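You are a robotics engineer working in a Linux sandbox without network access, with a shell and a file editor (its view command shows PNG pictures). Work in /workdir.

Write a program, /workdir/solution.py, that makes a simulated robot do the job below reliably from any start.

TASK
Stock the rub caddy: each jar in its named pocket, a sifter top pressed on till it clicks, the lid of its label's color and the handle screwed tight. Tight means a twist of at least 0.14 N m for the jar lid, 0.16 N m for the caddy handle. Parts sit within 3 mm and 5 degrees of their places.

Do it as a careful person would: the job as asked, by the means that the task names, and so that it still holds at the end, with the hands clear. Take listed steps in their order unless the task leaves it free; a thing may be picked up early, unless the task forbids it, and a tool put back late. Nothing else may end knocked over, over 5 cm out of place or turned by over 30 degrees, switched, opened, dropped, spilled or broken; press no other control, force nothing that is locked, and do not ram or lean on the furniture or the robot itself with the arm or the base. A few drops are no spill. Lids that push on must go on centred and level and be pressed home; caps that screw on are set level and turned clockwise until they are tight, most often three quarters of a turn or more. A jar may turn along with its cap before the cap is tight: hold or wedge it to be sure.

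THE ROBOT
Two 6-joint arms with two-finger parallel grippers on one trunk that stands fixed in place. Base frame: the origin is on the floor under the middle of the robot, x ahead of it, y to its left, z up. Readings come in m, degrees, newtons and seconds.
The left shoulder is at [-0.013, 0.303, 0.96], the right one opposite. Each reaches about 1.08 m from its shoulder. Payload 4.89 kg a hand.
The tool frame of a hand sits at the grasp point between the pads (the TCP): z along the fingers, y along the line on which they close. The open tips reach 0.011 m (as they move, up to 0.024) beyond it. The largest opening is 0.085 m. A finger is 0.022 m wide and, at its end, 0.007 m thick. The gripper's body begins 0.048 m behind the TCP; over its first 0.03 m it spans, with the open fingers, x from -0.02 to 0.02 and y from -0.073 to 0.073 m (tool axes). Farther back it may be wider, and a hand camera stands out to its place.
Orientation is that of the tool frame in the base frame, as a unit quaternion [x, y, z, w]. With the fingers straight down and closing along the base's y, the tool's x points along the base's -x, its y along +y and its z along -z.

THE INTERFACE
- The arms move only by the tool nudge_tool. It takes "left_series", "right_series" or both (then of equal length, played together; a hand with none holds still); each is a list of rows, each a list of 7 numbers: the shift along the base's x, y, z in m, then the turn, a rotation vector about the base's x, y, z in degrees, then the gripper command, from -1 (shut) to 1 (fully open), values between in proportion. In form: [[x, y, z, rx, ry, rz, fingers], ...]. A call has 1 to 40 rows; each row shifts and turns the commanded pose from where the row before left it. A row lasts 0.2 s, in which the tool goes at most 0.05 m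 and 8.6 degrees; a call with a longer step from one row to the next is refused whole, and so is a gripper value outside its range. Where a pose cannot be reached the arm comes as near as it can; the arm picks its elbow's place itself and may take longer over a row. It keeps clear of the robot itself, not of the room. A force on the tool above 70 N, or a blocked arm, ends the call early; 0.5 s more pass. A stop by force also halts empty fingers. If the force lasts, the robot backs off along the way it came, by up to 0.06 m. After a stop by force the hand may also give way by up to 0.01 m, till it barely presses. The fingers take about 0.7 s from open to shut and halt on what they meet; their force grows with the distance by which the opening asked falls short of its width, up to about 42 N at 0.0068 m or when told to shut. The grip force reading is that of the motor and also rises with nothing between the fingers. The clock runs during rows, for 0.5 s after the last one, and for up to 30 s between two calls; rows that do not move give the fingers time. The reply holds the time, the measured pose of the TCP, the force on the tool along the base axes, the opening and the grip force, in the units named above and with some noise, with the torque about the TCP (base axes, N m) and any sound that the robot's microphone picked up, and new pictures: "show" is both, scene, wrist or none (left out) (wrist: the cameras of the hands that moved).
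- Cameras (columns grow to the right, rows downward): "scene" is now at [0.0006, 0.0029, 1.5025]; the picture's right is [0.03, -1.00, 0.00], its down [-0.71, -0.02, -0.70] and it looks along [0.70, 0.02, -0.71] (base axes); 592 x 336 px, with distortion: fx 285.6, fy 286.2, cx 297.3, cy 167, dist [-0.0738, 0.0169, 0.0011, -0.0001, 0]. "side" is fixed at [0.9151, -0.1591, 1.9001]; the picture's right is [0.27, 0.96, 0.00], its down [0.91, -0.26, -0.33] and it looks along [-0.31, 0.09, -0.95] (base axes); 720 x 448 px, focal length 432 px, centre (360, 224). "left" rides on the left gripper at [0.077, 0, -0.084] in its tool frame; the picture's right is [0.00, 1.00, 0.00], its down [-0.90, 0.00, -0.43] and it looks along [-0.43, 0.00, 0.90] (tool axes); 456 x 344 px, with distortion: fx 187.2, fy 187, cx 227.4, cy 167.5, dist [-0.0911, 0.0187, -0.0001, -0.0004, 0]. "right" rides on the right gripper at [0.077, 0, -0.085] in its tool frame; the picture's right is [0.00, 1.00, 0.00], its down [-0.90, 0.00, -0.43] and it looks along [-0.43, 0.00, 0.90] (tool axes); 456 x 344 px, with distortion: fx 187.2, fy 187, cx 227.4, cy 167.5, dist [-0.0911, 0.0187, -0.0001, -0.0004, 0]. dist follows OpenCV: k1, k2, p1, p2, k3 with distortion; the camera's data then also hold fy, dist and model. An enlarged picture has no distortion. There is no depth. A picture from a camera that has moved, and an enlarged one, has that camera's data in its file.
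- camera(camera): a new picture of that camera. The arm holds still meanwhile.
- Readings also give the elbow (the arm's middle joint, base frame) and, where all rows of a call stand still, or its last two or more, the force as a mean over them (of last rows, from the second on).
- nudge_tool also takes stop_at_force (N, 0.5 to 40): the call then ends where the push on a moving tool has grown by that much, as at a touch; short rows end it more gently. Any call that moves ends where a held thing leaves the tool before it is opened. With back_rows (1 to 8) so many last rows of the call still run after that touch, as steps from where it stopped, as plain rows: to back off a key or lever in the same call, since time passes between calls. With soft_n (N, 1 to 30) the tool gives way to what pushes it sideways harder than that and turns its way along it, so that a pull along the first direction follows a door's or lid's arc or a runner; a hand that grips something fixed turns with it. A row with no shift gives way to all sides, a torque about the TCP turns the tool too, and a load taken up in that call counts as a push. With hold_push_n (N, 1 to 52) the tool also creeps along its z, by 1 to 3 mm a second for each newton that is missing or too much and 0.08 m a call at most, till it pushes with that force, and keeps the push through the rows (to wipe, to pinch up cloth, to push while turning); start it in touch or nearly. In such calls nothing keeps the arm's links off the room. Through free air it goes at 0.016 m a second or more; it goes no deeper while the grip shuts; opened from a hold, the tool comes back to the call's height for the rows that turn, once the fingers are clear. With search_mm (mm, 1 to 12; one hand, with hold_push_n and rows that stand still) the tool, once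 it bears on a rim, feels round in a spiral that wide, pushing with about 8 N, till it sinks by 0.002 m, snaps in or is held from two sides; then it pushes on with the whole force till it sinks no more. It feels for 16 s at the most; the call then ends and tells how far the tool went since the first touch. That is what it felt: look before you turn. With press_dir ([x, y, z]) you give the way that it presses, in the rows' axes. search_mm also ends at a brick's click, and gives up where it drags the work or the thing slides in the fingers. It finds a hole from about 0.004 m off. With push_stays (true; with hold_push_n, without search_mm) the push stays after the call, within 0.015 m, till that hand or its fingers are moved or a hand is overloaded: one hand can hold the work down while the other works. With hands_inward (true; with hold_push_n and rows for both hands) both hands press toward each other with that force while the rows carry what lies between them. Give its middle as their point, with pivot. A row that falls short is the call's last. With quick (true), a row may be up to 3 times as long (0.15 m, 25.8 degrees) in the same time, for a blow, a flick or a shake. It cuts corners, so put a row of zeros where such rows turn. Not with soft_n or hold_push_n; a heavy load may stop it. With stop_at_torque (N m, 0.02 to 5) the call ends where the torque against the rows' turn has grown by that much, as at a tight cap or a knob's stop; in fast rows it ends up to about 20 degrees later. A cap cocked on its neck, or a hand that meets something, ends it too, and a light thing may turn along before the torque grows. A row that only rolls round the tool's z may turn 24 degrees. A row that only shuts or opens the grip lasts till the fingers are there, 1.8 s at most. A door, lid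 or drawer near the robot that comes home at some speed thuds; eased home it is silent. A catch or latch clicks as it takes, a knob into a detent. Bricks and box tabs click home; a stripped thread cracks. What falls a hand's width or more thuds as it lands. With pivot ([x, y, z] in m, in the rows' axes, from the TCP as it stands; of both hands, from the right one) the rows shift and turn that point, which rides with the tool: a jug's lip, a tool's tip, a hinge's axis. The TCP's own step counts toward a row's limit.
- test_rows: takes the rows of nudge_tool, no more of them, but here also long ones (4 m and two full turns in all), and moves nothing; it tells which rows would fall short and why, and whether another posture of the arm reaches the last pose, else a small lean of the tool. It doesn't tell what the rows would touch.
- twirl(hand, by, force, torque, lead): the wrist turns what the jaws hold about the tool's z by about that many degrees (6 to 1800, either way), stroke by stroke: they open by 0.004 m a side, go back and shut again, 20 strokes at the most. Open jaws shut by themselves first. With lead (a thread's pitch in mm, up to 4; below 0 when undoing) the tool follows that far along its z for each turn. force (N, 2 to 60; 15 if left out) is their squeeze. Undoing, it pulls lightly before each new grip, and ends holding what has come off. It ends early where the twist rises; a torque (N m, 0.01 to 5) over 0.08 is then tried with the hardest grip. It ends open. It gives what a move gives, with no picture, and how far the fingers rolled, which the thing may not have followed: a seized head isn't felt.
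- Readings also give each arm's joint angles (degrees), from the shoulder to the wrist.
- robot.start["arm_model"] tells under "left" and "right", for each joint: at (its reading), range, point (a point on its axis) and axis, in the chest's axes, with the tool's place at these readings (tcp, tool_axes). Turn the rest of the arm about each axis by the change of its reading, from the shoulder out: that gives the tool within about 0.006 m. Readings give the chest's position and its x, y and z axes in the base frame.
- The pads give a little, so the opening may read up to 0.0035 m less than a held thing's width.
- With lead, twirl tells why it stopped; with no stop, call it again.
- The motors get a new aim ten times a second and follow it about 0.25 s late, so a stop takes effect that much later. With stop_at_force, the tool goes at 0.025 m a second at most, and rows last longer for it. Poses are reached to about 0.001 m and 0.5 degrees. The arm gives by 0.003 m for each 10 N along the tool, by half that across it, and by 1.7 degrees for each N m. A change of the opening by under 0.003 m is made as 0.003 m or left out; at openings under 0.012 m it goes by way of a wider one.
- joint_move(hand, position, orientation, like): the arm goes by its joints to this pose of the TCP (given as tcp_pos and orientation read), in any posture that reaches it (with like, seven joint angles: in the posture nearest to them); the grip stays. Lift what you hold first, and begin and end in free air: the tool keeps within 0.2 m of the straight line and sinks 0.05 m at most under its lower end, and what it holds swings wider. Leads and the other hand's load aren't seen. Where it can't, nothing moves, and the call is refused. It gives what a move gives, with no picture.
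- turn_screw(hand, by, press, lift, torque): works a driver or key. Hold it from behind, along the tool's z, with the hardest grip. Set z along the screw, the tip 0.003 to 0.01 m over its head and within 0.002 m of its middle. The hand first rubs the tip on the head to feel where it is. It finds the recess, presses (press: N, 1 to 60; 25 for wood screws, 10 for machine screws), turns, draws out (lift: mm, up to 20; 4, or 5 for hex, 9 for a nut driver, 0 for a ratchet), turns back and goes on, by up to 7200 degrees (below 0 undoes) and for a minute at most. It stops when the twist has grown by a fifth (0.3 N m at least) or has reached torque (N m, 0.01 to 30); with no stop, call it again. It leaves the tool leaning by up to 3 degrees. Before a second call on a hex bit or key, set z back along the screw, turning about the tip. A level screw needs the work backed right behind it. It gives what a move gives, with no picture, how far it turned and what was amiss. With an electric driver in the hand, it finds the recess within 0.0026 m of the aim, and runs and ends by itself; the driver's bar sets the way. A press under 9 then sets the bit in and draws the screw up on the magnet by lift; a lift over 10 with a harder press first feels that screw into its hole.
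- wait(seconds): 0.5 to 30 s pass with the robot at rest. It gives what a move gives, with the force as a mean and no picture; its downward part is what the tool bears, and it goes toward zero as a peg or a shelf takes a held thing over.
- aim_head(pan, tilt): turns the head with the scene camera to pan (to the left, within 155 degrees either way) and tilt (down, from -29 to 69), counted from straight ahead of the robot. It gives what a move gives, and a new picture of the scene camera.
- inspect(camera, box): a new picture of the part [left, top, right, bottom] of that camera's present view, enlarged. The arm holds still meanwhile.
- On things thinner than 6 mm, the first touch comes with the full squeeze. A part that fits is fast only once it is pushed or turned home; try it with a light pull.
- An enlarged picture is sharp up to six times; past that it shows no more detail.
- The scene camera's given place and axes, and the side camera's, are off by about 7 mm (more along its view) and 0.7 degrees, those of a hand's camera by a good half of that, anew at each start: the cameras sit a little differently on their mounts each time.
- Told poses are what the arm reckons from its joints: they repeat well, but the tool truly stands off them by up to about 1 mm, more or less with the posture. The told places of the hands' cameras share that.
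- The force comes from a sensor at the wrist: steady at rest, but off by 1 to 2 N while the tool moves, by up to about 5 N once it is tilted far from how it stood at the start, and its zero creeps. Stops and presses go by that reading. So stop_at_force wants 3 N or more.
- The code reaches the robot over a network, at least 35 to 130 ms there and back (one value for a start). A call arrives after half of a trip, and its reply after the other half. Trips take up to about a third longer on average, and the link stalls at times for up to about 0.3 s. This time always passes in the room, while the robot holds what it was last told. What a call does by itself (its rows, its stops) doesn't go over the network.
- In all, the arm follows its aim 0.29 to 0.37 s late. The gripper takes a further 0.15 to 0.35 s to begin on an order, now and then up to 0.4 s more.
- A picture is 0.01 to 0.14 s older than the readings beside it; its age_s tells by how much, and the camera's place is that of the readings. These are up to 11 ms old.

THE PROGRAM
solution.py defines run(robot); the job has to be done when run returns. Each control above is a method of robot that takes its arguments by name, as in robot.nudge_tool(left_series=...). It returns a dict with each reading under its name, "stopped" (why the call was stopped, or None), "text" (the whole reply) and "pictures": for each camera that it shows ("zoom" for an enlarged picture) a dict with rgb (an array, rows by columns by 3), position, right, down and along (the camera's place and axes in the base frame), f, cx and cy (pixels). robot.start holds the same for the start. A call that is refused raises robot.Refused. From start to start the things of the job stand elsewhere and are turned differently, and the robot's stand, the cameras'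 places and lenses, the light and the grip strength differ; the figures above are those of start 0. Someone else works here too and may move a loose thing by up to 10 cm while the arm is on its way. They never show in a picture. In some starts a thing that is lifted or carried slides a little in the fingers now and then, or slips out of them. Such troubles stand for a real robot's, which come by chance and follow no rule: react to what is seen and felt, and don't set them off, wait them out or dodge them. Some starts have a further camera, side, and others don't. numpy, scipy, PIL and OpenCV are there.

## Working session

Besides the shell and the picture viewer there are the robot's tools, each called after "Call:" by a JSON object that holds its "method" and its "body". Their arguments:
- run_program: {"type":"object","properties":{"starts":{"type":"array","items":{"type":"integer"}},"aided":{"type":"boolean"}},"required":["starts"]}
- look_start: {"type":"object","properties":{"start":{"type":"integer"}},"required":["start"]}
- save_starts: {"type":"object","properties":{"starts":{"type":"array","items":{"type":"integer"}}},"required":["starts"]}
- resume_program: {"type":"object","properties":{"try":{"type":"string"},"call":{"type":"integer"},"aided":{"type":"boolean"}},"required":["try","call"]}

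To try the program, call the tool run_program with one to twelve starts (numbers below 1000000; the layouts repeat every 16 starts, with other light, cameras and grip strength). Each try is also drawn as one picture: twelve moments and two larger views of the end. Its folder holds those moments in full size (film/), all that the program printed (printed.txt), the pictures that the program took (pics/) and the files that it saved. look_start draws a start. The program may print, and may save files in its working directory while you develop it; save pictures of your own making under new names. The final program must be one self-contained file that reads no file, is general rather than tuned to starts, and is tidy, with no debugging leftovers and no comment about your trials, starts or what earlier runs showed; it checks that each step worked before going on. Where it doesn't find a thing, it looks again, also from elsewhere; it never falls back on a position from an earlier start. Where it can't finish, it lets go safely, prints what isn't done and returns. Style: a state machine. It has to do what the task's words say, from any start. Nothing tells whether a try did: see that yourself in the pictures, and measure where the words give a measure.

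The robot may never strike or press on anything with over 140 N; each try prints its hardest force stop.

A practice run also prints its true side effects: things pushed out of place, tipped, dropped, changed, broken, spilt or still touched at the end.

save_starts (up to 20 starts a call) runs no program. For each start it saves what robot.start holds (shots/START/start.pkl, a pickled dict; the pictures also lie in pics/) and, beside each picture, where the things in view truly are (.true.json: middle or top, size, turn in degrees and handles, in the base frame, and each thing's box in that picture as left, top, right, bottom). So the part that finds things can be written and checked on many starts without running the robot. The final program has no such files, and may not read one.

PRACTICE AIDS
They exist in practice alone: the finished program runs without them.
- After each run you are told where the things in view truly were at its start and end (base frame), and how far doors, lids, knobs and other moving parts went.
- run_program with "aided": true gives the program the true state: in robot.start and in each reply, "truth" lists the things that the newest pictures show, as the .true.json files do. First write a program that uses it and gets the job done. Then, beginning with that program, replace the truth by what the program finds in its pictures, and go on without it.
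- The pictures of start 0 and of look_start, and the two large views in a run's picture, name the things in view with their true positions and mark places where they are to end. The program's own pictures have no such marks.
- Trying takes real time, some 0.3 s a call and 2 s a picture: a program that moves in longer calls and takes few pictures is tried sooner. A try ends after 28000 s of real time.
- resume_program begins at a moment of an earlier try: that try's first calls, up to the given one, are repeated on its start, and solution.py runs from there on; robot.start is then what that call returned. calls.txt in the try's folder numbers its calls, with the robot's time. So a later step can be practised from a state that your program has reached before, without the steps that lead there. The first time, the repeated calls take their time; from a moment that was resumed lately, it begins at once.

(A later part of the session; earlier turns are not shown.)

```bash
cd /workdir; cat dev/src/d_job.py | sed -n 331,620p; cat dev/src/e_run.py dev/src/e_dev.py dev/h_drop.py
```

```text
        hand.travel(self.plan.start.shifted(0.05 * UP), TRAVEL_FLOOR + 0.06, opening=SHUT)
        if hand.move(self.plan.start, step=0.005, stop_at_force=5):
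            hand.move(self.plan.end, step=0.005, stop_at_force=8)
            way = self.plan.end.at - self.plan.start.at
            hand.move(hand.pose.shifted(-0.003 * way / np.linalg.norm(way)))
        self.rise(0.06)
        return self.survey

    def bring(self):
        """Carry the part till it is high over its seat, and see that the caddy is still there."""
        hand, seat = self.hand, self.seat(self.step)
        over = self.looking_pose(np.array([*seat.at[:2], TRAVEL_FLOOR + 0.015]))
        if not self.carry(within_reach(hand.side, over)):
            return self.lost
        if self.follow_caddy(self.eyes.look(hand).without(self.tall_things() + [self.held()])):
            self.setback("the caddy has been moved", 0.5)
            _, yaw = best_put(hand.side, self.grip, self.seat(self.step), self.obstacles(), True)
            self.plan = replace(self.plan, yaw=self.plan.yaw if yaw is None else yaw)
            return self.set_aside if yaw is None or self.step.setbacks >= MOST_SETBACKS else self.bring
        return self.aim

    def looking_pose(self, point):
        """The pose in which the held part is at point, and leans so that the camera sees under it."""
        return self.grip.pose(point, self.plan.yaw, max(0.0, 20.0 - self.grip.lean))

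    def find_seat(self):
        """Where the held part is to go, as the camera shows it, or None."""
        step, seat = self.step, self.seat(self.step)
        if step.kind in RESTS_ON:
            below = self.seat(Step(RESTS_ON[step.kind], step.pocket))
            seen = self.eyes.measure_seated(self.hand, below, self.beside(seat) + [self.held()])
            return seen and replace(seat, at=seen.at + seat.at - below.at)
        seen = self.eyes.measure_caddy(self.hand, self.caddy, seat.point(MEETS[step.kind] * UP), self.tall_things() + [self.held()])
        if seen is None:
            return None
        self.caddy = replace(seen, at=np.array([*seen.at[:2], COUNTER]))
        return replace(seat_of(seen, step.kind, step.pocket), colour=seat.colour)

    def beside(self, seat):
        return [thing for thing in self.tall_things() if flat_distance(thing.at, seat.at) > 0.02]

    def aim(self):
        """Bring the part near its seat and measure both."""
        step, hand = self.step, self.hand
        gap = MEETS[step.kind] + (0.045 if step.kind in RESTS_ON else 0.014)
        if not hand.travel(self.looking_pose(self.seat(step).at + gap * UP), 0.0) or not self.holding():
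            return self.lost
        self.grip = self.eyes.measure_grip(hand, self.held(), self.grip) or self.grip
        self.goal = self.find_seat()
        if self.goal is None:
            self.setback("its seat is not where it was")
            return self.set_aside
        seated = self.grip.pose(self.goal.at, self.plan.yaw)
        if clearance(hand.side, seated, self.grip.width + LEAVING_ROOM, self.obstacles()) < 0.0005:
            self.setback("the part has slid too far in the fingers")
            return self.set_aside
        return self.insert

    def insert(self):
        """Lower the part onto its seat, and feel whether it went on."""
        kind, hand, grip = self.step.kind, self.hand, self.grip
        yaw = self.plan.yaw + (wrap(self.goal.yaw - self.plan.yaw, 90.0) if kind == "jar" else 0.0)
        ahead = heading(yaw)
        seat = self.goal.at + AIM_SHIFTS[self.aims] @ np.array([ahead, heading(yaw + 90)])
        rim = seat + MEETS[kind] * UP
        if kind in CAPS:
            # With its near edge dipped, a cap hooks round the neck and draws it to the middle as it is levelled.
            way = [grip.pose(rim + 0.001 * (forward * ahead + up * UP), yaw, dip) for forward, up, dip in (
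                (-4, 10, 12), (-4, 4, 12), (-4, 1.2, 12), (-2, 1.2, 12), (0, 1.2, 12), (2, 1.1, 12), (2, 0.8, 12),
                (2, -0.3, 8), (1.5, -1.3, 4), (1, -2.2, 0), (0, -3, 0))]
            hand.travel(way[0], 0.0)
            hand.play(way)
        else:
            above = grip.pose(rim + 0.005 * UP, yaw)
            hand.reach(above, offset=grip.offset, within=0.0005)
        hand.move(grip.pose(seat - 0.002 * UP, yaw), step=0.003, stop_at_force=10 if kind == "jar" else 5)
        if not self.holding():
            return self.lost
        height = hand.point(grip.offset)[2] - seat[2]
        if height < ENTERED[kind]:
            return {"jar": self.check, "sifter": self.press}.get(kind, self.screw)
        self.say(f"{self.title(self.step)}: stopped {height * 1000:.1f} mm above its seat")
        hand.move(hand.pose.shifted((MEETS[kind] + 0.008 - min(height, MEETS[kind])) * UP), step=0.006)
        self.aims += 1
        if self.aims < len(AIM_SHIFTS):
            return self.aim
        self.setback("it does not go on", 2.5)
        return self.set_aside

    def press(self):
        """Press the held sifter till it clicks, for as long as the pads do not slide on it."""
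        hand = self.hand
        height, depth, sunk = hand.read("tcp_pos")[2], 0.0, 0.0
        for push in [0.008] + [0.002] * 9:
            if hand.clicks > self.clicks or sunk > 0.003:
                break
            hand.move(hand.pose.shifted(-push * UP), step=0.002)
            depth, sunk = depth + push, height - hand.read("tcp_pos")[2]
        hand.move(hand.pose.shifted((depth - sunk) * UP), step=0.005)
        self.fast = hand.clicks > self.clicks
        return self.check if self.fast else self.press_on_top

    def press_on_top(self):
        """Press the sifter home with the shut finger tips, provided that it sits level."""
        hand = self.hand
        if not self.sits_well(self.look_at_seat()):
            return self.check
        hand.grip(SHUT)
        tips = np.array([math.copysign(0.011, hand.pose.tilt) * (abs(hand.pose.tilt) > 5), 0.0, tip_length(SHUT)])
        on_top = Pose.placing(tips, self.goal.point([0.0, 0.0, SIFTER_HEIGHT]), hand.pose.yaw, hand.pose.tilt)
        for force in (26, 33, 40):
            hand.reach(on_top.shifted(0.008 * UP))
            hand.move(on_top.shifted(-0.04 * UP), step=0.002, stop_at_force=force)
            self.fast = hand.clicks > self.clicks
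            if self.fast:
                return self.check
        self.say(f"{self.title(self.step)}: pressed hard, but no click was heard")
        return self.check

    def screw(self):
        """Turn the lid or handle clockwise, stroke by stroke, till it is tight."""
        hand, turned = self.hand, 0.0
        self.grip = replace(self.grip, offset=self.grip.offset * [1, 0, 1])
        seat = replace(self.goal, at=np.array([*hand.point(self.grip.offset)[:2], self.goal.at[2]]))
        while turned < MOST_TURNING[self.step.kind]:
            yaw = hand.unwound(hand.pose).yaw
            low, high = stroke_range(hand.side, self.grip, seat, yaw, self.obstacles())
            if yaw - low < 25 or not self.holding():
                self.let_go()
                self.grip = self.plan.grip
                hand.reach(self.grip.pose(seat.at + 0.002 * UP, high), offset=self.grip.offset)
                hand.grip(SHUT)
                yaw = hand.unwound(hand.pose).yaw
            if not self.holding():
                return self.check
            if self.turn_to(seat, low + 8, angle=5.0, hold_push_n=PUSH, press_dir=DOWN, stop_at_torque=0.2):
                hand.move(hand.pose.shifted(0.8 * PUSH / STIFFNESS * UP))
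            elif self.tighten(seat):
                self.fast = True
                return self.check
            turned += max(10.0, yaw - hand.unwound(hand.pose).yaw)
        self.setback("it does not get tight", MOST_SETBACKS)
        return self.check

    def turn_to(self, seat, yaw, **options):
        """Turn the held part about its axis, at the height that it has."""
        foot = np.array([*seat.at[:2], self.hand.point(self.grip.offset)[2]])
        return self.hand.move(self.grip.pose(foot, yaw), offset=self.grip.offset, **options)

    def twist(self, seat):
        """The torque about the seat's axis."""
        hand = self.hand
        return float(hand.read("wrist_torque")[2] + np.cross(hand.read("tcp_pos") - seat.at, hand.read("ft_force"))[2])

    def tighten(self, seat):
        """Turn on in small steps. True, with the part let go, if the twist proves it tight."""
        hand = self.hand
        yaw, idle = hand.pose.yaw, self.twist(seat)
        for count in range(1, 11):
            self.turn_to(seat, yaw - 2.0 * count)
            twist = self.twist(seat)
            if twist - idle > TIGHT + 0.04:
                self.let_go()
                twist -= self.twist(seat)
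                if twist > TIGHT - 0.02:
                    self.say(f"{self.title(self.step)}: tight at {twist:.2f} N m")
                    return True
                hand.grip(SHUT)
                return False
            if count >= 4 and twist - idle < 0.07:
                break
        return False

    def look_at_seat(self):
        """Let go, draw back and measure the part on its seat; None if it is not there."""
        hand = self.hand
        if hand.opening == SHUT and hand.width > 0.01:
            self.let_go()
        self.rise(max(0.0, self.goal.at[2] + 0.055 - hand.point(self.grip.offset)[2]))
        seen = self.eyes.measure_seated(hand, self.goal, self.beside(self.goal))
        if seen is None:
            hand.travel(within_reach(hand.side, self.grip.pose(self.goal.at + 0.06 * UP, self.plan.yaw, 20.0 - self.grip.lean)), 0.0)
            seen = self.eyes.measure_seated(hand, self.goal, self.beside(self.goal))
        return seen

    def sits_well(self, seen):
        return (seen is not None and flat_distance(seen.at, self.goal.at) < 0.004
                and abs(seen.at[2] - self.goal.at[2]) < 0.0035 and abs(seen.pitch) < 5.0)

    def check(self):
        """See whether the part sits as it should."""
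        seen = self.look_at_seat()
        if self.sits_well(seen) and (self.fast or self.step.kind not in MOST_TURNING):
            self.step.done = True
            self.say(f"{self.title(self.step)}: done")
            return self.choose
        self.setback("it does not sit as it should")
        self.fallen |= seen is None
        if seen is None or self.fast or self.step.setbacks >= MOST_SETBACKS:
            return self.survey
        self.part = replace(seen, yaw=self.hand.pose.yaw)
        return self.take_off

    def take_off(self):
        """Take a part that sits badly off its seat, to set it anew."""
        hand = self.hand
        pick = self.plan.grip.pose(self.part.at, self.part.yaw)
        hand.move(pick.shifted(0.035 * UP), opening=self.grip.width + TAKING_ROOM)
        hand.move(pick, step=0.005, stop_at_force=7)
        hand.grip(SHUT)
        at, axes = hand.measured()
        self.grip = Grip((self.part.at - at) @ axes * [1, 0, 1], pick.tilt - self.part.pitch, self.grip.width)
        self.rise(0.03)
        return self.aim

    def set_aside(self):
        """Find a free place for the held part; failing that, it goes back to where it was."""
        part, hand, plan = self.part, self.hand, self.plan
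        self.stale = True
        pitch = math.copysign(90.0, -self.grip.lean) if part.kind == "handle" else 0.0
        for place in self.free_places(part):
            for goal in resting(part, place, hand.side, pitch):
                if not self.straying(goal) and min(other.gap(goal.spine()).min() for other in self.obstacles()) > part.radius + 0.02:
                    _, yaw = best_put(hand.side, self.grip, goal, self.obstacles(), False)
                    if yaw is not None:
                        self.plan = replace(plan, goal=replace(goal, yaw=yaw), yaw=yaw, seats=False)
                        return self.put_down
        self.plan = replace(plan, goal=replace(self.source, yaw=plan.pick.yaw, pitch=wrap(plan.pick.tilt - plan.grip.lean)), seats=False)
        return self.put_down

    def put_down(self):
        """Leave the held part on the counter."""
        hand, goal = self.hand, self.plan.goal
        arrived = self.carry(within_reach(hand.side, self.grip.pose(goal.at + 0.04 * UP, goal.yaw, goal.pitch)))
        if not self.holding() or not arrived and self.step.setbacks < MOST_SETBACKS:
            return self.lost
        self.grip = self.eyes.measure_grip(hand, self.held(), self.grip) or self.grip
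        hand.move(self.grip.pose(goal.at + 0.025 * UP, goal.yaw, goal.pitch), offset=self.grip.offset, stop_at_force=7)
        hand.move(self.grip.pose(goal.at - 0.001 * UP, goal.yaw, goal.pitch), step=0.004, stop_at_force=4)
        self.let_go()
        self.rise(0.05)
        self.loose.append(goal)
        if goal.kind != "handle" and not self.source.upright:
            self.setback("stood up" if goal.upright else "laid on its side, to be stood up", 0.5)
            self.stale = self.fallen = True
        return self.choose

    def lost(self):
        """The part has shifted in the fingers or left them, or the hand has met something."""
        held_as_before = self.holding()
        self.rise(0.04)
        if self.hand.width > 0.01:
            self.setback("the hand met something on its way" if held_as_before else "the part has shifted in the fingers")
            self.grip = replace(self.grip, width=self.hand.width)
            self.fallen |= not held_as_before
            return self.set_aside
        self.setback("the part has slipped out of the fingers")
        self.fallen = True
        return self.survey

    def finish(self):
        if self.hand:
            self.park(self.hand)
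        undone = [self.title(step) for step in self.steps if not step.done]
        self.say("not done: " + ", ".join(undone) if undone else "the caddy is stocked")
        return None


def facing(caddy):
    """The heading in which the robot looks across the caddy."""
    return caddy.yaw + 90 if heading(caddy.yaw + 90) @ caddy.at > 0 else caddy.yaw - 90


def overlook(caddy, ahead, along, swing, side_at_work):
    """The side and pose of a hand that looks down from high over this place by the caddy."""
    wish = Pose(caddy.at + turn(facing(caddy)) @ [ahead, along, 0.30], facing(caddy) + swing, 0.0)
    poses = {side: within_reach(side, wish) for side in SIDES}
    side = min(SIDES, key=lambda side: flat_distance(poses[side].at, wish.at) + (posture(side, poses[side]) is None) - 0.04 * (side == side_at_work))
    return side, poses[side]


def calibration_poses(side, caddy):
    along = heading(facing(caddy) + 90)
    centre = caddy.at + along * np.clip((arm_base(side) - caddy.at) @ along, -0.1, 0.1)
    return [within_reach(side, Pose(centre + height * UP - 0.04 * heading(facing(caddy) + swing), facing(caddy) + swing, tilt))
            for swing, tilt, height in ((-35.0, 10.0, 0.21), (35.0, 10.0, 0.21), (0.0, 30.0, 0.18))]


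def run(robot):
    Job(robot).run()

import sys,pickle,contextlib,time
UNTIL=1e9
class Spy:
    def __init__(s,robot):
        s.r=robot; s.start=robot.start; s.Refused=robot.Refused; s.f=open('trace.txt','w'); s.n=0; s.pics=[]; s.truth=robot.start.get('truth'); s.t=0
    def __getattr__(s,name):
        fn=getattr(s.r,name)
        def call(**k):
            r=fn(**k); s.n+=1; s.t=r.get('t',s.t)
            if name in('camera','inspect'):
                key,p=next(iter(r['pictures'].items())); p=dict(p); p['rgb']=cv2.imencode('.png',p['rgb'])[1]; s.pics.append((key,p))
                if r.get('truth') is not None: s.truth=r['truth']
            if name in('nudge_tool','wait'):
                side='left' if 'left_series' in k else 'right' if 'right_series' in k else s.side
                s.side=side
                fr=sys._getframe(1); st=[]
                while fr:
                    if isinstance(fr.f_locals.get('self'),Job): st.append(fr.f_code.co_name)
                    fr=fr.f_back
                A=Rotation.from_quat(r[side+'_orientation']).as_matrix()
                heard=r['text'].split('heard')[1].split('\n')[0][:30] if 'heard' in r['text'] else ''
                print('%4d %6.1f %s %-22s p %s yaw %6.1f tilt %5.1f F %s T %s w %.1f g %.0f %s %s'%(s.n,r['t'],side[0],'<'.join(st[:-1])[:22],np.round(np.array(r[side+'_tcp_pos'])*1e3,1),bearing(A[:,1])-90,math.degrees(math.atan2(-A[2,0],-A[2,2])),np.round(r[side+'_ft_force'],1),np.round(r[side+'_wrist_torque'],2),r[side+'_width']*1e3,r[side+'_gripper_force'],str(r['stopped'] or '')[:50],heard),file=s.f,flush=True)
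            if r.get('t',0)>UNTIL: raise Over
            return r
        return call
KINDS={'rub caddy':'caddy','jar lid':'lid','sifter top':'sifter','caddy handle':'handle'}
def err(spy,t):
    if t is None: return 'None'
    o='%s %s %s y%.0f p%.1f r%.0f s%.2f'%(t.kind,t.colour,(t.at*1e3).round(0),t.yaw,t.pitch,t.spin,t.score)
    T=[x for x in spy.truth or [] if 'centre' in x and KINDS.get(x['name'],'jar' if 'rub jar' in x['name'] else '')==t.kind]
    if T:
        m=t.middle+(.007*UP if t.kind=='caddy' else 0); x=min(T,key=lambda x:np.linalg.norm(x['centre']-m))
        o+=' err %s dy %.1f tilt %s'%(((m-x['centre'])*1e3).round(1),wrap(t.yaw-x.get('yaw',0),90) if t.kind in('jar','caddy') else 0,x.get('tilt'))
    return o
def plain(a):
    if isinstance(a,Hand): return ('Hand',a.side,{k:v for k,v in a.reply.items() if k.startswith(a.side)},plain(a.pose))
    if isinstance(a,(Thing,Grip,Pose)): return (type(a).__name__,dict(vars(a)))
    if isinstance(a,View): return ('View',)
    if isinstance(a,list): return [plain(x) for x in a]
    return a
def watch(job,spy):
    eyes=job.eyes; count=[0]
    def wrapm(name):
        fn=getattr(eyes,name)
        def call(*a):
            args=[plain(x) for x in a]; t0=time.process_time(); r=fn(*a); count[0]+=1
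            pickle.dump(dict(name=name,args=args,pics=spy.pics,mounts=dict(eyes.mounts),truth=spy.truth,result=plain(r),call=spy.n),open('e%03d.pkl'%count[0],'wb')); spy.pics=[]
            if name=='measure_grip' and r: g=job.grip; job.grip=r; o=err(spy,job.held())+' d %s'%((r.offset-g.offset)*1e3).round(1); job.grip=g
            elif name=='caddy_from_head': o=' | '.join(err(spy,t) for t in r)
            elif name=='scan': o='; '.join('%s %s %.2f'%(t.kind,t.colour,t.score) for t in r)
            elif name=='calibrate': o=err(spy,r)+' %s'%(eyes.mounts.get(a[0],np.zeros(6))*1e3).round(1)
            else: o=err(spy,r) if r is None or isinstance(r,Thing) else str(r)
            print('  e%03d c%d %s %.1fs: %s'%(count[0],spy.n,name,time.process_time()-t0,o))
            return r
        setattr(eyes,name,call)
    for n in('caddy_from_head','caddy_near','calibrate','scan','any_gone','measure','measure_grip','measure_caddy','measure_seated'): wrapm(n)
    sv=job.survey
    def survey(*a,**k):
        r=sv(*a,**k); want=sum(not s.done for s in job.steps)
        if len(job.loose)!=want: print('[survey] %d of %d'%(len(job.loose),want))
        for t in job.loose: print('    loose',err(spy,t))
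        return r
    job.survey=survey
def run(robot):
    np.set_printoptions(suppress=True,linewidth=200)
    spy=Spy(robot); job=Job(spy); watch(job,spy)
    #HOOK
    with open('out.txt','w',buffering=1) as f, contextlib.redirect_stdout(f):
        try: job.run()
        except Over: print('[cut]')
    for l in open('out.txt'):
        if l.startswith('[') and not l.rstrip().endswith(': done') and 'tight at' not in l: print(l.rstrip()[:150].replace('the ','').replace('of pocket ',''))
    print('done:',''.join(s.kind[0] for s in job.steps if s.done))
    DROP=('jar',); STOP='sifter'
    rng=np.random.default_rng(int(abs(robot.start['left_tcp_pos'][0])*1e4)+int(robot.start['pictures']['left']['rgb'].sum())%1000); hit=set(); carry=job.carry; nudge=spy.__getattr__('nudge_tool'); fetch=job.fetch
    def dropping(pose):
        if job.step not in hit and job.plan.seats and job.part.kind in DROP:
            hit.add(job.step); h=job.hand
            def once(**k):
                rows=[list(r) for r in k[h.side+'_series']]; n=int(len(rows)*rng.uniform(0,.85)**1.5); print('[drop] %s %s after %d of %d rows'%(job.part.kind,job.part.colour,n,len(rows)))
                for r in rows[n:n+3]: r[6]=2*(job.grip.width+.012)/.085-1
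                del spy.nudge_tool; return nudge(**{h.side+'_series':rows})
            spy.nudge_tool=once
        return carry(pose)
    job.carry=dropping
    def fetching():
        if job.step.kind==STOP: raise Over
        return fetch()
    job.fetch=fetching
```

```bash
cd /workdir; cat dev/src/c_eyes.py
```

```text
BLOB_AREAS = {"jar": (0.0001, 0.003), "lid": (0.0005, 0.004), "sifter": (0.0002, 0.003)}       # least and most, in square metres
SLIDES = list(itertools.product((0.0, 0.008, 0.016, 0.024), (0.0, -5.0, 5.0, -10.0, 10.0)))     # how far a held part may have sunk and swung


def caddy_places(view, count=3):
    """Where the view shows a bar of pale wood of the caddy's size on a darker ground, the likeliest first."""
    cell, height = 0.006, COUNTER + 0.7 * CADDY_SIZE[2]
    xs, ys = np.arange(-0.3, 1.4, cell), np.arange(-1.3, 1.3, cell)
    ground = np.stack([*np.meshgrid(xs, ys), np.full((len(ys), len(xs)), height)], axis=-1)
    pixels = view.project(ground)
    in_view = (view.sample(view.blind, pixels, 1) == 0) & (view.depth(ground) > 0.05)
    wood = view.sample(view.map("wood"), pixels) * in_view
    shifts = cell * np.stack(np.meshgrid(np.arange(-42, 43), np.arange(-42, 43)), axis=-1)
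    yaws, merits = np.arange(0.0, 180.0, 4.0), []
    for yaw in yaws:
        beyond = (abs(shifts @ turn(yaw)[:2, :2]) - CADDY_SIZE[:2] / 2).max(axis=-1)
        inside, around = beyond < 0, (beyond > 0.02) & (beyond < 0.055)
        merits.append(cv2.filter2D(wood, -1, inside / inside.sum() - 1.5 * around / around.sum(), borderType=cv2.BORDER_CONSTANT))
    best, turned, places = np.max(merits, axis=0), np.argmax(merits, axis=0), []
    while len(places) < count and best.max() > 0.12:
        row, column = np.unravel_index(best.argmax(), best.shape)
        places.append(Thing("caddy", np.array([xs[column], ys[row], COUNTER]), yaws[turned[row, column]], score=float(best.max())))
        cv2.circle(best, (int(column), int(row)), 25, 0, -1)
    return places


def caddy_either_way(view, guess):
    """Fit the caddy, whichever way round it stands, to a view whose camera may be well off its told place."""
    caddy = max((fit([view], replace(guess, yaw=guess.yaw + flip), (0.03, 0.01, 6.0, 0.0), 0.04, np.arange(-9.0, 10.0, 3.0))
                 for flip in (0.0, 180.0)), key=lambda thing: thing.score)
    sight = caddy.middle - view.position
    return replace(caddy, at=caddy.at + sight * (COUNTER - caddy.at[2]) / sight[2])


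def zoom_box(picture, at, radius, shift=np.zeros(3)):
    """The part of a camera's picture that shows a ball of this radius; the camera sits off its told place by shift."""
    local = np.array([(at - picture["position"]) @ picture[key] for key in ("right", "down", "along")]) - shift
    depth = max(local[2], 0.03)
    flat = np.clip(local[:2] / depth, -1.5, 1.5)
    k1, k2 = (0.0, 0.0) if picture.get("dist") is None else picture["dist"][:2]
    centre = [picture["cx"], picture["cy"]] + picture["f"] * flat * (1 + k1 * (flat @ flat) + k2 * (flat @ flat) ** 2)
    size = np.array(picture["rgb"].shape[1::-1])
    half = size / 2 * np.clip(2 * radius * math.sqrt(1 + flat @ flat) * picture["f"] / depth / size[1], 1 / 6, 0.9)
    centre = np.clip(centre, half, size - half)
    return [int(edge) for edge in np.r_[np.ceil(centre - half), np.floor(centre + half)]]


def word_likeness(view, thing, corner, along, down):
    """How much the print on a rectangle of the thing looks like each of the names; all 0 if like none."""
    columns, rows = np.meshgrid(np.linspace(0, 1, 160), np.linspace(0, 1, 48))
    pixels = view.project(thing.point(corner + columns[..., None] * along + rows[..., None] * down))
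    if view.sample(view.blind, pixels, 1).any():
        return np.zeros(len(NAMES))
    colours = view.sample(view.rgb, pixels)
    paper = np.median(np.vstack([colours[0], colours[-1]]), axis=0)

    def cropped(ink):
        rows, columns = (np.flatnonzero(ink.max(axis=axis) > 0.5 * np.percentile(ink, 98)) for axis in (1, 0))
        ink = cv2.resize(ink[rows[0]:rows[-1] + 1, columns[0]:columns[-1] + 1], (96, 24), interpolation=cv2.INTER_AREA)
        return cv2.GaussianBlur(ink, (0, 0), 1.6).ravel()

    seen = cropped(np.linalg.norm(colours - paper, axis=2) + 1e-6 * columns.astype(np.float32))
    printed = [cv2.putText(np.zeros((90, 420), np.float32), name, (10, 65), cv2.FONT_HERSHEY_SIMPLEX, 2.2, 1.0, 8) for name in NAMES]
    likenesses = np.array([np.corrcoef(seen, cropped(word))[0, 1] for word in printed])
    return likenesses * (likenesses.max() > 0.4)


def read_tag(view, caddy, pocket):
    half, (near, far) = NAME_HALF_LENGTH - 0.0015, NAME_ACROSS
    corner = np.array([POCKET_ALONG[pocket] - half, far - 0.0015, CADDY_SIZE[2]])
    return word_likeness(view, caddy, corner, np.array([2 * half, 0.0, 0.0]), np.array([0.0, near - far + 0.003, 0.0]))


def read_label(view, jar):
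    """How much the first word on the jar's labels looks like each of the names."""
    likenesses, half = np.zeros(len(NAMES)), LABEL_HALF_WIDTH - 0.001
    sight = view.position - jar.middle
    for yaw in (0, 90, 180, 270):
        frontal = jar.axes @ heading(yaw) @ sight / np.linalg.norm(sight)
        if frontal > 0.3:
            corner = LABEL_OUT * heading(yaw) + half * heading(yaw - 90) + 0.066 * UP
            likenesses += frontal * word_likeness(view, jar, corner, 2 * half * heading(yaw + 90), -0.016 * UP)
    return likenesses


def blobs(view, mask, least, most):
    """The pixels of each blob of the mask whose area, were it on the counter, lies between least and most."""
    mask = cv2.morphologyEx((mask & (view.blind == 0)).astype(np.uint8), cv2.MORPH_CLOSE, np.ones((3, 3), np.uint8))
    count, labels, stats, centres = cv2.connectedComponentsWithStats(mask)
    for label in range(1, count):
        place = view.drop(centres[label], COUNTER + 0.02)
        if least < stats[label, cv2.CC_STAT_AREA] * (view.depth(place) / view.f) ** 2 < most and flat_distance(place, view.position) < 0.5:
            yield np.argwhere(labels == label)[:, ::-1].astype(float)


def centred(kind, middle, yaw, pitch, colour=""):
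    thing = Thing(kind, middle, yaw, pitch, colour)
    return replace(thing, at=middle - thing.axes[:, 2] * thing.length / 2)


def turned_over(thing):
    """The thing in the same place, with its ends swapped."""
    return replace(thing, at=thing.point(thing.length * UP), yaw=thing.yaw + 180.0, pitch=wrap(180.0 - thing.pitch))


def handle_guesses(view):
    brown = view.map("brown") > 0.5
    wide = cv2.getStructuringElement(cv2.MORPH_ELLIPSE, (round(0.045 * view.f / (view.position[2] - COUNTER)),) * 2)
    furniture = cv2.morphologyEx(cv2.medianBlur(brown.astype(np.uint8), 5), cv2.MORPH_OPEN, wide)
    for pixels in blobs(view, brown & (cv2.dilate(furniture, np.ones((5, 5), np.uint8)) == 0), 0.0005, 0.005):
        points = view.drop(pixels, COUNTER + HANDLE_RADIUS)
        middle = points.mean(axis=0)
        axis = np.linalg.svd(points - middle, full_matrices=False)[2][0]
        low, high = np.percentile((points - middle) @ axis, [0.5, 99.5])
        places = [(low + high) / 2] if high - low > 0.122 else [low + HANDLE_LENGTH / 2, high - HANDLE_LENGTH / 2]
        if 0.04 < high - low < 0.16:
            yield [centred("handle", middle + place * axis, bearing(axis) + flip, 90.0) for place in places for flip in (0, 180)]


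def guesses(view, kind, colour, fallen):
    """For each blob that may be such a part, the ways in which the part could stand there or, if fallen, lie."""
    if kind == "handle":
        yield from handle_guesses(view)
        return
    blank = Thing(kind, np.zeros(3))
    for pixels in blobs(view, view.map(colour or "white") > 0.5, *BLOB_AREAS[kind]):
        def place(height):
            return view.drop(pixels.mean(axis=0), COUNTER + height)
        away = bearing(place(0.0) - view.position)
        if kind == "jar":
            yield [Thing(kind, place(LABEL_MIDDLE) - LABEL_MIDDLE * UP + 0.02 * heading(away), away, colour=colour)]
        else:
            on_edge = [centred(kind, place(blank.radius), away, 90.0, colour)] if fallen else []
            yield [centred(kind, place(blank.length / 2), away, 0.0, colour)] + on_edge


def settle(view, guess, reach, rough=False):
    """Fit a loose part that rests on the counter. A rough guess is tried in all its turns."""
    turns = (0.0,)
    if guess.kind == "sifter" and guess.upright:
        turns = HOLE_TURNS
    elif rough and guess.kind == "jar":
        turns = np.arange(-45.0, 45.0, 15.0)
    elif rough and guess.lying and guess.kind != "handle":
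        turns = np.arange(-90.0, 90.0, 15.0)
    leeway = (0.01, 0.004 if guess.lying else 0.002, 0.0 if guess.kind == "lid" and not guess.lying else 30.0)
    level = centred(guess.kind, guess.middle, guess.yaw, 90.0 * round(guess.pitch / 90), guess.colour)
    thing = fit([view], level, (*leeway, 0.0), reach, turns)
    if thing.lying and thing.score < 0.75:
        thing = max(thing, fit([view], guess, (*leeway, 4.0), reach, turns), key=lambda way: way.score)
    if thing.lying and thing.kind != "handle":
        # Another thing may pass for a part on its side, the more so if that may lean.
        thing.score *= 0.9 - 0.015 * abs(abs(thing.pitch) - 90)
    return thing


def right_way_round(view, thing):
    """The thing; a cap is turned over if the view shows its hollow where its top should be, or the other way round."""
    sight = view.position - thing.middle
    facing = thing.axes[:, 2] @ sight / np.linalg.norm(sight)
    if thing.kind not in CAPS or abs(facing) < 0.35:
        return thing

    def brightness(radius):
        return view.sample(view.rgb, view.project(thing.point(ring(radius, thing.length * (facing > 0))))).mean(axis=-1) + 0.01

    if thing.kind == "lid":
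        shows_top = np.median(brightness(LID_RADIUS - 0.006) / brightness(LID_RADIUS - 0.002)) > 0.85
    else:
        shows_top = abs(np.fft.fft(np.log(brightness(HOLE_RING)))[6]) > 4.0          # six holes stand in this ring
    return thing if shows_top == (facing > 0) else settle(view, turned_over(thing), 0.003)


def label_poses(view, pixels, colour):
    """The ways in which a jar would lie if this blob were one of its labels, four for each slant of the label."""
    hull = cv2.convexHull(pixels.astype(np.float32))
    outlines = (cv2.approxPolyDP(hull, share * cv2.arcLength(hull, True), True) for share in (0.015, 0.03, 0.05, 0.08))
    corners = next((outline for outline in outlines if len(outline) == 4), None)
    if corners is None:
        return
    square = LABEL_HALF_WIDTH * np.array([(-1, -1, 0), (1, -1, 0), (1, 1, 0), (-1, 1, 0)], float)
    lens = np.array([[view.f, 0, view.centre[0]], [0, view.f, view.centre[1]], [0, 0, 1]])
    for swing, shift in zip(*cv2.solvePnPGeneric(square, corners.astype(float), lens, None, flags=cv2.SOLVEPNP_IPPE)[1:3]):
        if np.isfinite(swing).all() and np.isfinite(shift).all():
            middle, axes = view.position + view.axes @ shift.ravel(), view.axes @ cv2.Rodrigues(swing)[0]
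            out = axes[:, 2] * np.sign(axes[:, 2] @ (view.position - middle))
            ups = [(up, bearing(-up), math.degrees(math.acos(np.clip(up[2], -1, 1)))) for up in (*axes.T[:2], *-axes.T[:2])]
            yield [Thing("jar", middle - LABEL_OUT * out - LABEL_MIDDLE * up, yaw, pitch, colour, spin=bearing(out @ turn(yaw, pitch)))
                   for up, yaw, pitch in ups]


def fallen_jars(view, colour):
    """Jars in any pose that the labels of this colour in a close view bear out. The print tells which end is the top."""
    middle = np.array(view.blind.shape[::-1]) / 2
    labels = blobs(view, view.map(colour) > 0.5, *BLOB_AREAS["jar"])
    for pixels in sorted(labels, key=lambda pixels: np.linalg.norm(pixels.mean(axis=0) - middle))[:3]:
        for ways in label_poses(view, pixels, colour):
            guess = max(ways, key=lambda way: read_label(view, way).max())
            jar = fit([view], guess, (0.008, 0.008, 8.0, 8.0), 0.003, pivot=LABEL_MIDDLE * UP, spin_leeway=8.0)
            if abs(jar.pitch - 90.0) < 15.0:
                level = replace(jar, pitch=90.0, spin=45.0 * round(jar.spin / 45.0))
                level.at = jar.point(LABEL_MIDDLE * UP) - LABEL_MIDDLE * level.axes[:, 2]
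                level = fit([view], level, (0.008, 0.008, 8.0, 0.0), 0.005, pivot=LABEL_MIDDLE * UP)
                jar = level if level.score > jar.score - 0.03 else jar
            jar.score *= min(0.9, 0.6 + 0.3 * read_label(view, jar).max())
            if -0.012 < height_of(jar) < CADDY_SIZE[2] + 0.01:
                yield grounded(view, jar, 0.008)


def height_of(thing):
    """How high the thing's lowest point is over the counter."""
    return min(hull[:, 2].min() for hull in hulls_of(thing)) - COUNTER


def grounded(view, thing, within):
    """The thing, moved along the line of sight till it rests on the counter, if it all but does."""
    sight, height = thing.middle - view.position, height_of(thing)
    return replace(thing, at=thing.at - sight * height / sight[2]) if abs(height) < within else thing


def fill(view, thing):
    """The share of the thing's coloured faces that shows their colour; None if too little of them is in view."""
    patches = [patch for patch in shown(view, thing) if patch.colour != "dark"]
    corners = [thing.point(patch.points) for patch in patches]
    whole = sum(cv2.contourArea(cv2.convexHull(view.project(points).astype(np.float32))) for points in corners)
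    mask = (view.paint(corners) > 0) & (view.blind == 0)
    return float(view.map(patches[0].colour)[mask].mean()) if mask.sum() > max(40, 0.6 * whole) else None


def alike(thing, other):
    """Whether these are two sightings of one part."""
    return ((thing.kind, thing.colour) == (other.kind, other.colour) and np.linalg.norm(thing.middle - other.middle) < 0.006
            and (thing.kind in CAPS or abs(wrap(thing.yaw - other.yaw, 90.0)) < 6 and thing.lying == other.lying))


def best_of(found, wanted, views, fixed):
    """The best borne out of the found parts, as many of each (kind, colour) as are wanted."""
    def merit(thing):
        shares = [share for share in (fill(view.towards(thing, found + fixed), thing) for view in views) if share is not None]
        return thing.score * min(1.0, np.mean(shares or [0.5]) / 0.55)

    chosen = []
    for worth, _, thing in sorted(((merit(thing), -index, thing) for index, thing in enumerate(found)), reverse=True):
        same = [other for other in chosen if (other.kind, other.colour) == (thing.kind, thing.colour)]
        if worth > 0.4 and len(same) < wanted.count((thing.kind, thing.colour)) and all(other.gap(thing.middle) > 0.003 for other in chosen):
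            chosen.append(thing)
    return chosen


class Eyes:
    """Takes the pictures and finds the things in them."""

    def __init__(self, robot):
        self.robot = robot
        self.mounts = {}                 # for each hand, how its camera sits off its told place
        self.lenses = {}                 # for each hand, a whole picture and the tool's pose at that time
        self.tag_words = np.zeros((len(POCKET_ALONG), len(NAMES)))
        self.jar_words = {colour: np.zeros(len(NAMES)) for colour in COLOURS}

    def pocket_name(self, pocket):
        return NAMES[linear_sum_assignment(-self.tag_words)[1][pocket]]

    def pocket_colour(self, pocket):
        """The colour of the label that bears this pocket's name."""
        colours = linear_sum_assignment(-np.array([self.jar_words[colour] for colour in COLOURS]).T)[1]
        return COLOURS[colours[NAMES.index(self.pocket_name(pocket))]]

    # ------------------------------------------------------------------ pictures

    def look(self, hand, at=None, radius=0.0):
        """A view of the hand's camera, enlarged round a point if one is given, and blind to the hand itself."""
        tool, axes = hand.measured()
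        mount = self.mounts.get(hand.side, np.zeros(6))
        if at is None:
            picture = self.robot.camera(camera=hand.side)["pictures"][hand.side]
            self.lenses[hand.side] = picture, tool, axes
        else:
            whole, tool_then, axes_then = self.lenses[hand.side]
            box = zoom_box(whole, tool_then + axes_then @ ((at - tool) @ axes), radius, mount[:3])
            picture = self.robot.inspect(camera=hand.side, box=box)["pictures"]["zoom"]
        view = View(picture, mount)
        view.paint([tool + hull @ axes.T for hull in hand_hulls(hand.width + 0.003)], view.blind, 0.001)
        return view

    # ------------------------------------------------------------------ the caddy

    def caddy_from_head(self):
        """The things that the head camera may take for the caddy, each fitted to an enlarged picture."""
        picture = self.robot.camera(camera="scene")["pictures"]["scene"]
        seen = []
        for place in caddy_places(View(picture)):
            if 0.35 < flat_distance(place.at, np.zeros(3)) < 1.25:
                close = self.robot.inspect(camera="scene", box=zoom_box(picture, place.middle, 0.16))["pictures"]["zoom"]
                seen.append(caddy_either_way(View(close), place))
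                if seen[-1].score > 0.5:
                    break
        return seen

    def caddy_near(self, hand, guess):
        """The caddy, if the hand's camera shows it near the guess; else None."""
        view = self.look(hand)
        places = [guess] + [place for place in caddy_places(view, 2) if flat_distance(place.at, guess.at) < 0.15]
        for place in places:
            caddy = caddy_either_way(view, place)
            if caddy.score > 0.4:
                return caddy
        return None

    def look_along(self, hand, caddy, hide):
        """A whole view, and close views of the two halves of the caddy."""
        views = [self.look(hand)] + [self.look(hand, caddy.point([along, 0.0, 0.025]), 0.075) for along in (-0.095, 0.095)]
        return [view.without(hide) for view in views]

    def calibrate(self, side, views, guess):
        """Fit the caddy and the camera's mount to views from several poses; the caddy, or None if it is not there."""
        wide = views[::3]
        caddy = fit(wide, guess, (0.02, 0.0, 5.0, 0.0), 0.03, (-3.0, 0.0, 3.0), mount_leeway=(0.006, 0.008))
        for view in views:
            view.remount(wide[0].mount)
        caddy = fit(views, caddy, (0.02, 0.0, 5.0, 0.0), 0.004, mount_leeway=(0.006, 0.008))
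        if caddy.score < 0.55:
            return None
        self.mounts[side] = views[0].mount
        for view in views:
            self.tag_words += [read_tag(view, caddy, pocket) for pocket in range(len(POCKET_ALONG))]
        return caddy

    def caddy_in(self, view, caddy):
        """The caddy where it was or, failing that, wherever the view shows it; None if it does not."""
        leeway = (0.01, 0.0, 3.0, 0.0)
        seen = fit([view], caddy, leeway, 0.012)
        if seen.score < 0.55:
            places = [replace(place, yaw=caddy.yaw + wrap(place.yaw - caddy.yaw, 180.0)) for place in caddy_places(view, 2)]
            seen = max([seen] + [fit([view], place, leeway, 0.03, np.arange(-9.0, 10.0, 3.0)) for place in places], key=lambda thing: thing.score)
        return seen if seen.score > 0.4 else None

    # ------------------------------------------------------------------ the loose parts

    def scan(self, hand, view, wanted, known, fixed, fallen):
        """The parts of the wanted (kind, colour) that the view shows. Each new one gets a close look."""
        found = []
        for kind, colour in sorted(set(wanted), key=lambda want: want[0] != "lid"):
            # The caddy's tags and its shaded wood could be taken for a sifter or the handle, a seated jar for a loose one.
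            for ways in guesses(view.without(thing for thing in fixed if thing.kind != "caddy" or not colour), kind, colour, fallen):
                if any(thing.score > 0.8 and thing.gap(way.middle) < 0.003 and thing.kind != kind for thing in found for way in ways):
                    continue
                fits = [settle(view.towards(way, fixed), way, 0.012, rough=True) for way in ways]
                ways = [way for way in fits if way.score > 0.3] or (ways if fallen and kind == "jar" else [])
                if ways:
                    best = max(ways, key=lambda way: way.score)
                    same = [thing for thing in known + found if thing.score > 0.8 and alike(thing, best)]
                    found += same[:1] or self.close_look(hand, ways, fixed, 0.005, fallen)
        return found

    def close_look(self, hand, ways, others, reach, fallen):
        """The way in which a part lies, of those that are guessed, as a list that is empty if none is borne out."""
        best = max(ways, key=lambda way: way.score)
        view = self.look(hand, best.middle, max(0.042, 0.65 * best.length)).towards(best, others)
        if best.kind != "jar":
            ways = [right_way_round(view, settle(view, way, reach)) for way in ways]
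        else:
            ways = [fit([view], way, (0.008, 0.004, 8.0, 0.0), reach) if way.pitch else settle(view, way, reach) for way in ways]
            if best.pitch or fallen and not (ways[0].score > 0.85 and read_label(view, ways[0]).max() > 0.3):
                ways = [replace(ways[0], score=0.75 * ways[0].score), *fallen_jars(view, best.colour)]
        thing = max(ways, key=lambda way: way.score)
        thing.score *= min(1.0, (fill(view, thing) or 0.3) / 0.55)
        if thing.score < 0.45:
            return []
        if thing.kind == "jar":
            self.jar_words[thing.colour] += read_label(view, thing)
        return [thing if thing.kind == "handle" else grounded(view, thing, 0.0025)]

    def any_gone(self, hand, things, fixed):
        """Whether the hand's camera shows the place of any of the things empty."""
        view = self.look(hand)
        shares = [fill(view.towards(thing, things + fixed), thing) for thing in things if flat_distance(thing.at, view.position) < 0.3]
        return any(share is not None and share < 0.25 for share in shares)

    def measure(self, hand, part, others, fallen):
        """The loose part as a close look shows it, or None if it is not there."""
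        ways = [part, turned_over(part)] if part.kind == "handle" and part.lying else [part]
        return next(iter(self.close_look(hand, ways, others, 0.012, fallen)), None)

    # ------------------------------------------------------------------ held and seated parts

    def measure_grip(self, hand, held, grip):
        """The grip as the hand's camera shows it, or None."""
        tool, axes = hand.measured()
        pads = (tool + 0.012 * axes[:, 2] - held.at) @ held.axes * UP
        spots = [held.point(0.02 * UP), held.point(0.1 * UP)] if held.kind == "handle" else [held.middle]
        views = [self.look(hand, spot, 0.04 if held.kind in ("jar", "handle") else 0.03) for spot in spots]
        leeway = (0.003, 0.003, 30.0 if held.kind == "sifter" else 0.5, 5.0)
        turns = HOLE_TURNS if held.kind == "sifter" and held.upright else (0.0,)
        seen = replace(held, score=0.0)
        for sag, pitch in SLIDES[:1] if held.kind in CAPS else SLIDES:
            guess = replace(held, pitch=held.pitch + pitch)
            guess.at = held.point(pads) - guess.axes @ pads - sag * UP
            seen = max(seen, fit(views, guess, leeway, 0.008, turns, pads), key=lambda thing: thing.score)
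            if seen.score > (0.85 if held.kind == "jar" else 0.75):
                break
        if seen.score < (0.6 if held.kind == "jar" else 0.45):
            return None
        return replace(grip, offset=(seen.at - tool) @ axes, lean=grip.lean + held.pitch - seen.pitch)

    def measure_caddy(self, hand, caddy, near, hide):
        """The caddy as it is seen round the point near, or None."""
        whole = self.look(hand).without(hide)
        seen = self.caddy_in(whole, caddy)
        if seen is None:
            return None
        close = self.look(hand, seen.point((near - caddy.at) @ caddy.axes), 0.06).without(hide)
        return fit([whole, close], seen, (0.003, 0.0015, 1.0, 0.0), 0.003)

    def measure_seated(self, hand, seat, others):
        """The part that should be at seat, as it is seen; None if it is not there. A cap may sit askew."""
        view = self.look(hand, seat.middle, max(0.04, 0.55 * seat.length)).towards(seat, others)
        leeway = (0.003, 0.002, {"jar": 3.0, "sifter": 30.0}.get(seat.kind, 0.0))
        turns = HOLE_TURNS if seat.kind == "sifter" else (0.0,)
        seen = fit([view], seat, (*leeway, 0.0), 0.008, turns)
        if seat.kind in CAPS and seen.score < 0.9:
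            askew = max((fit([view], replace(seat, yaw=hand.pose.yaw, pitch=pitch), (*leeway, 5.0), 0.008, turns)
                         for pitch in (-8.0, 8.0)), key=lambda thing: thing.score)
            seen = askew if askew.score > seen.score + 0.15 else seen
        return seen if seen.score > 0.45 else None
```

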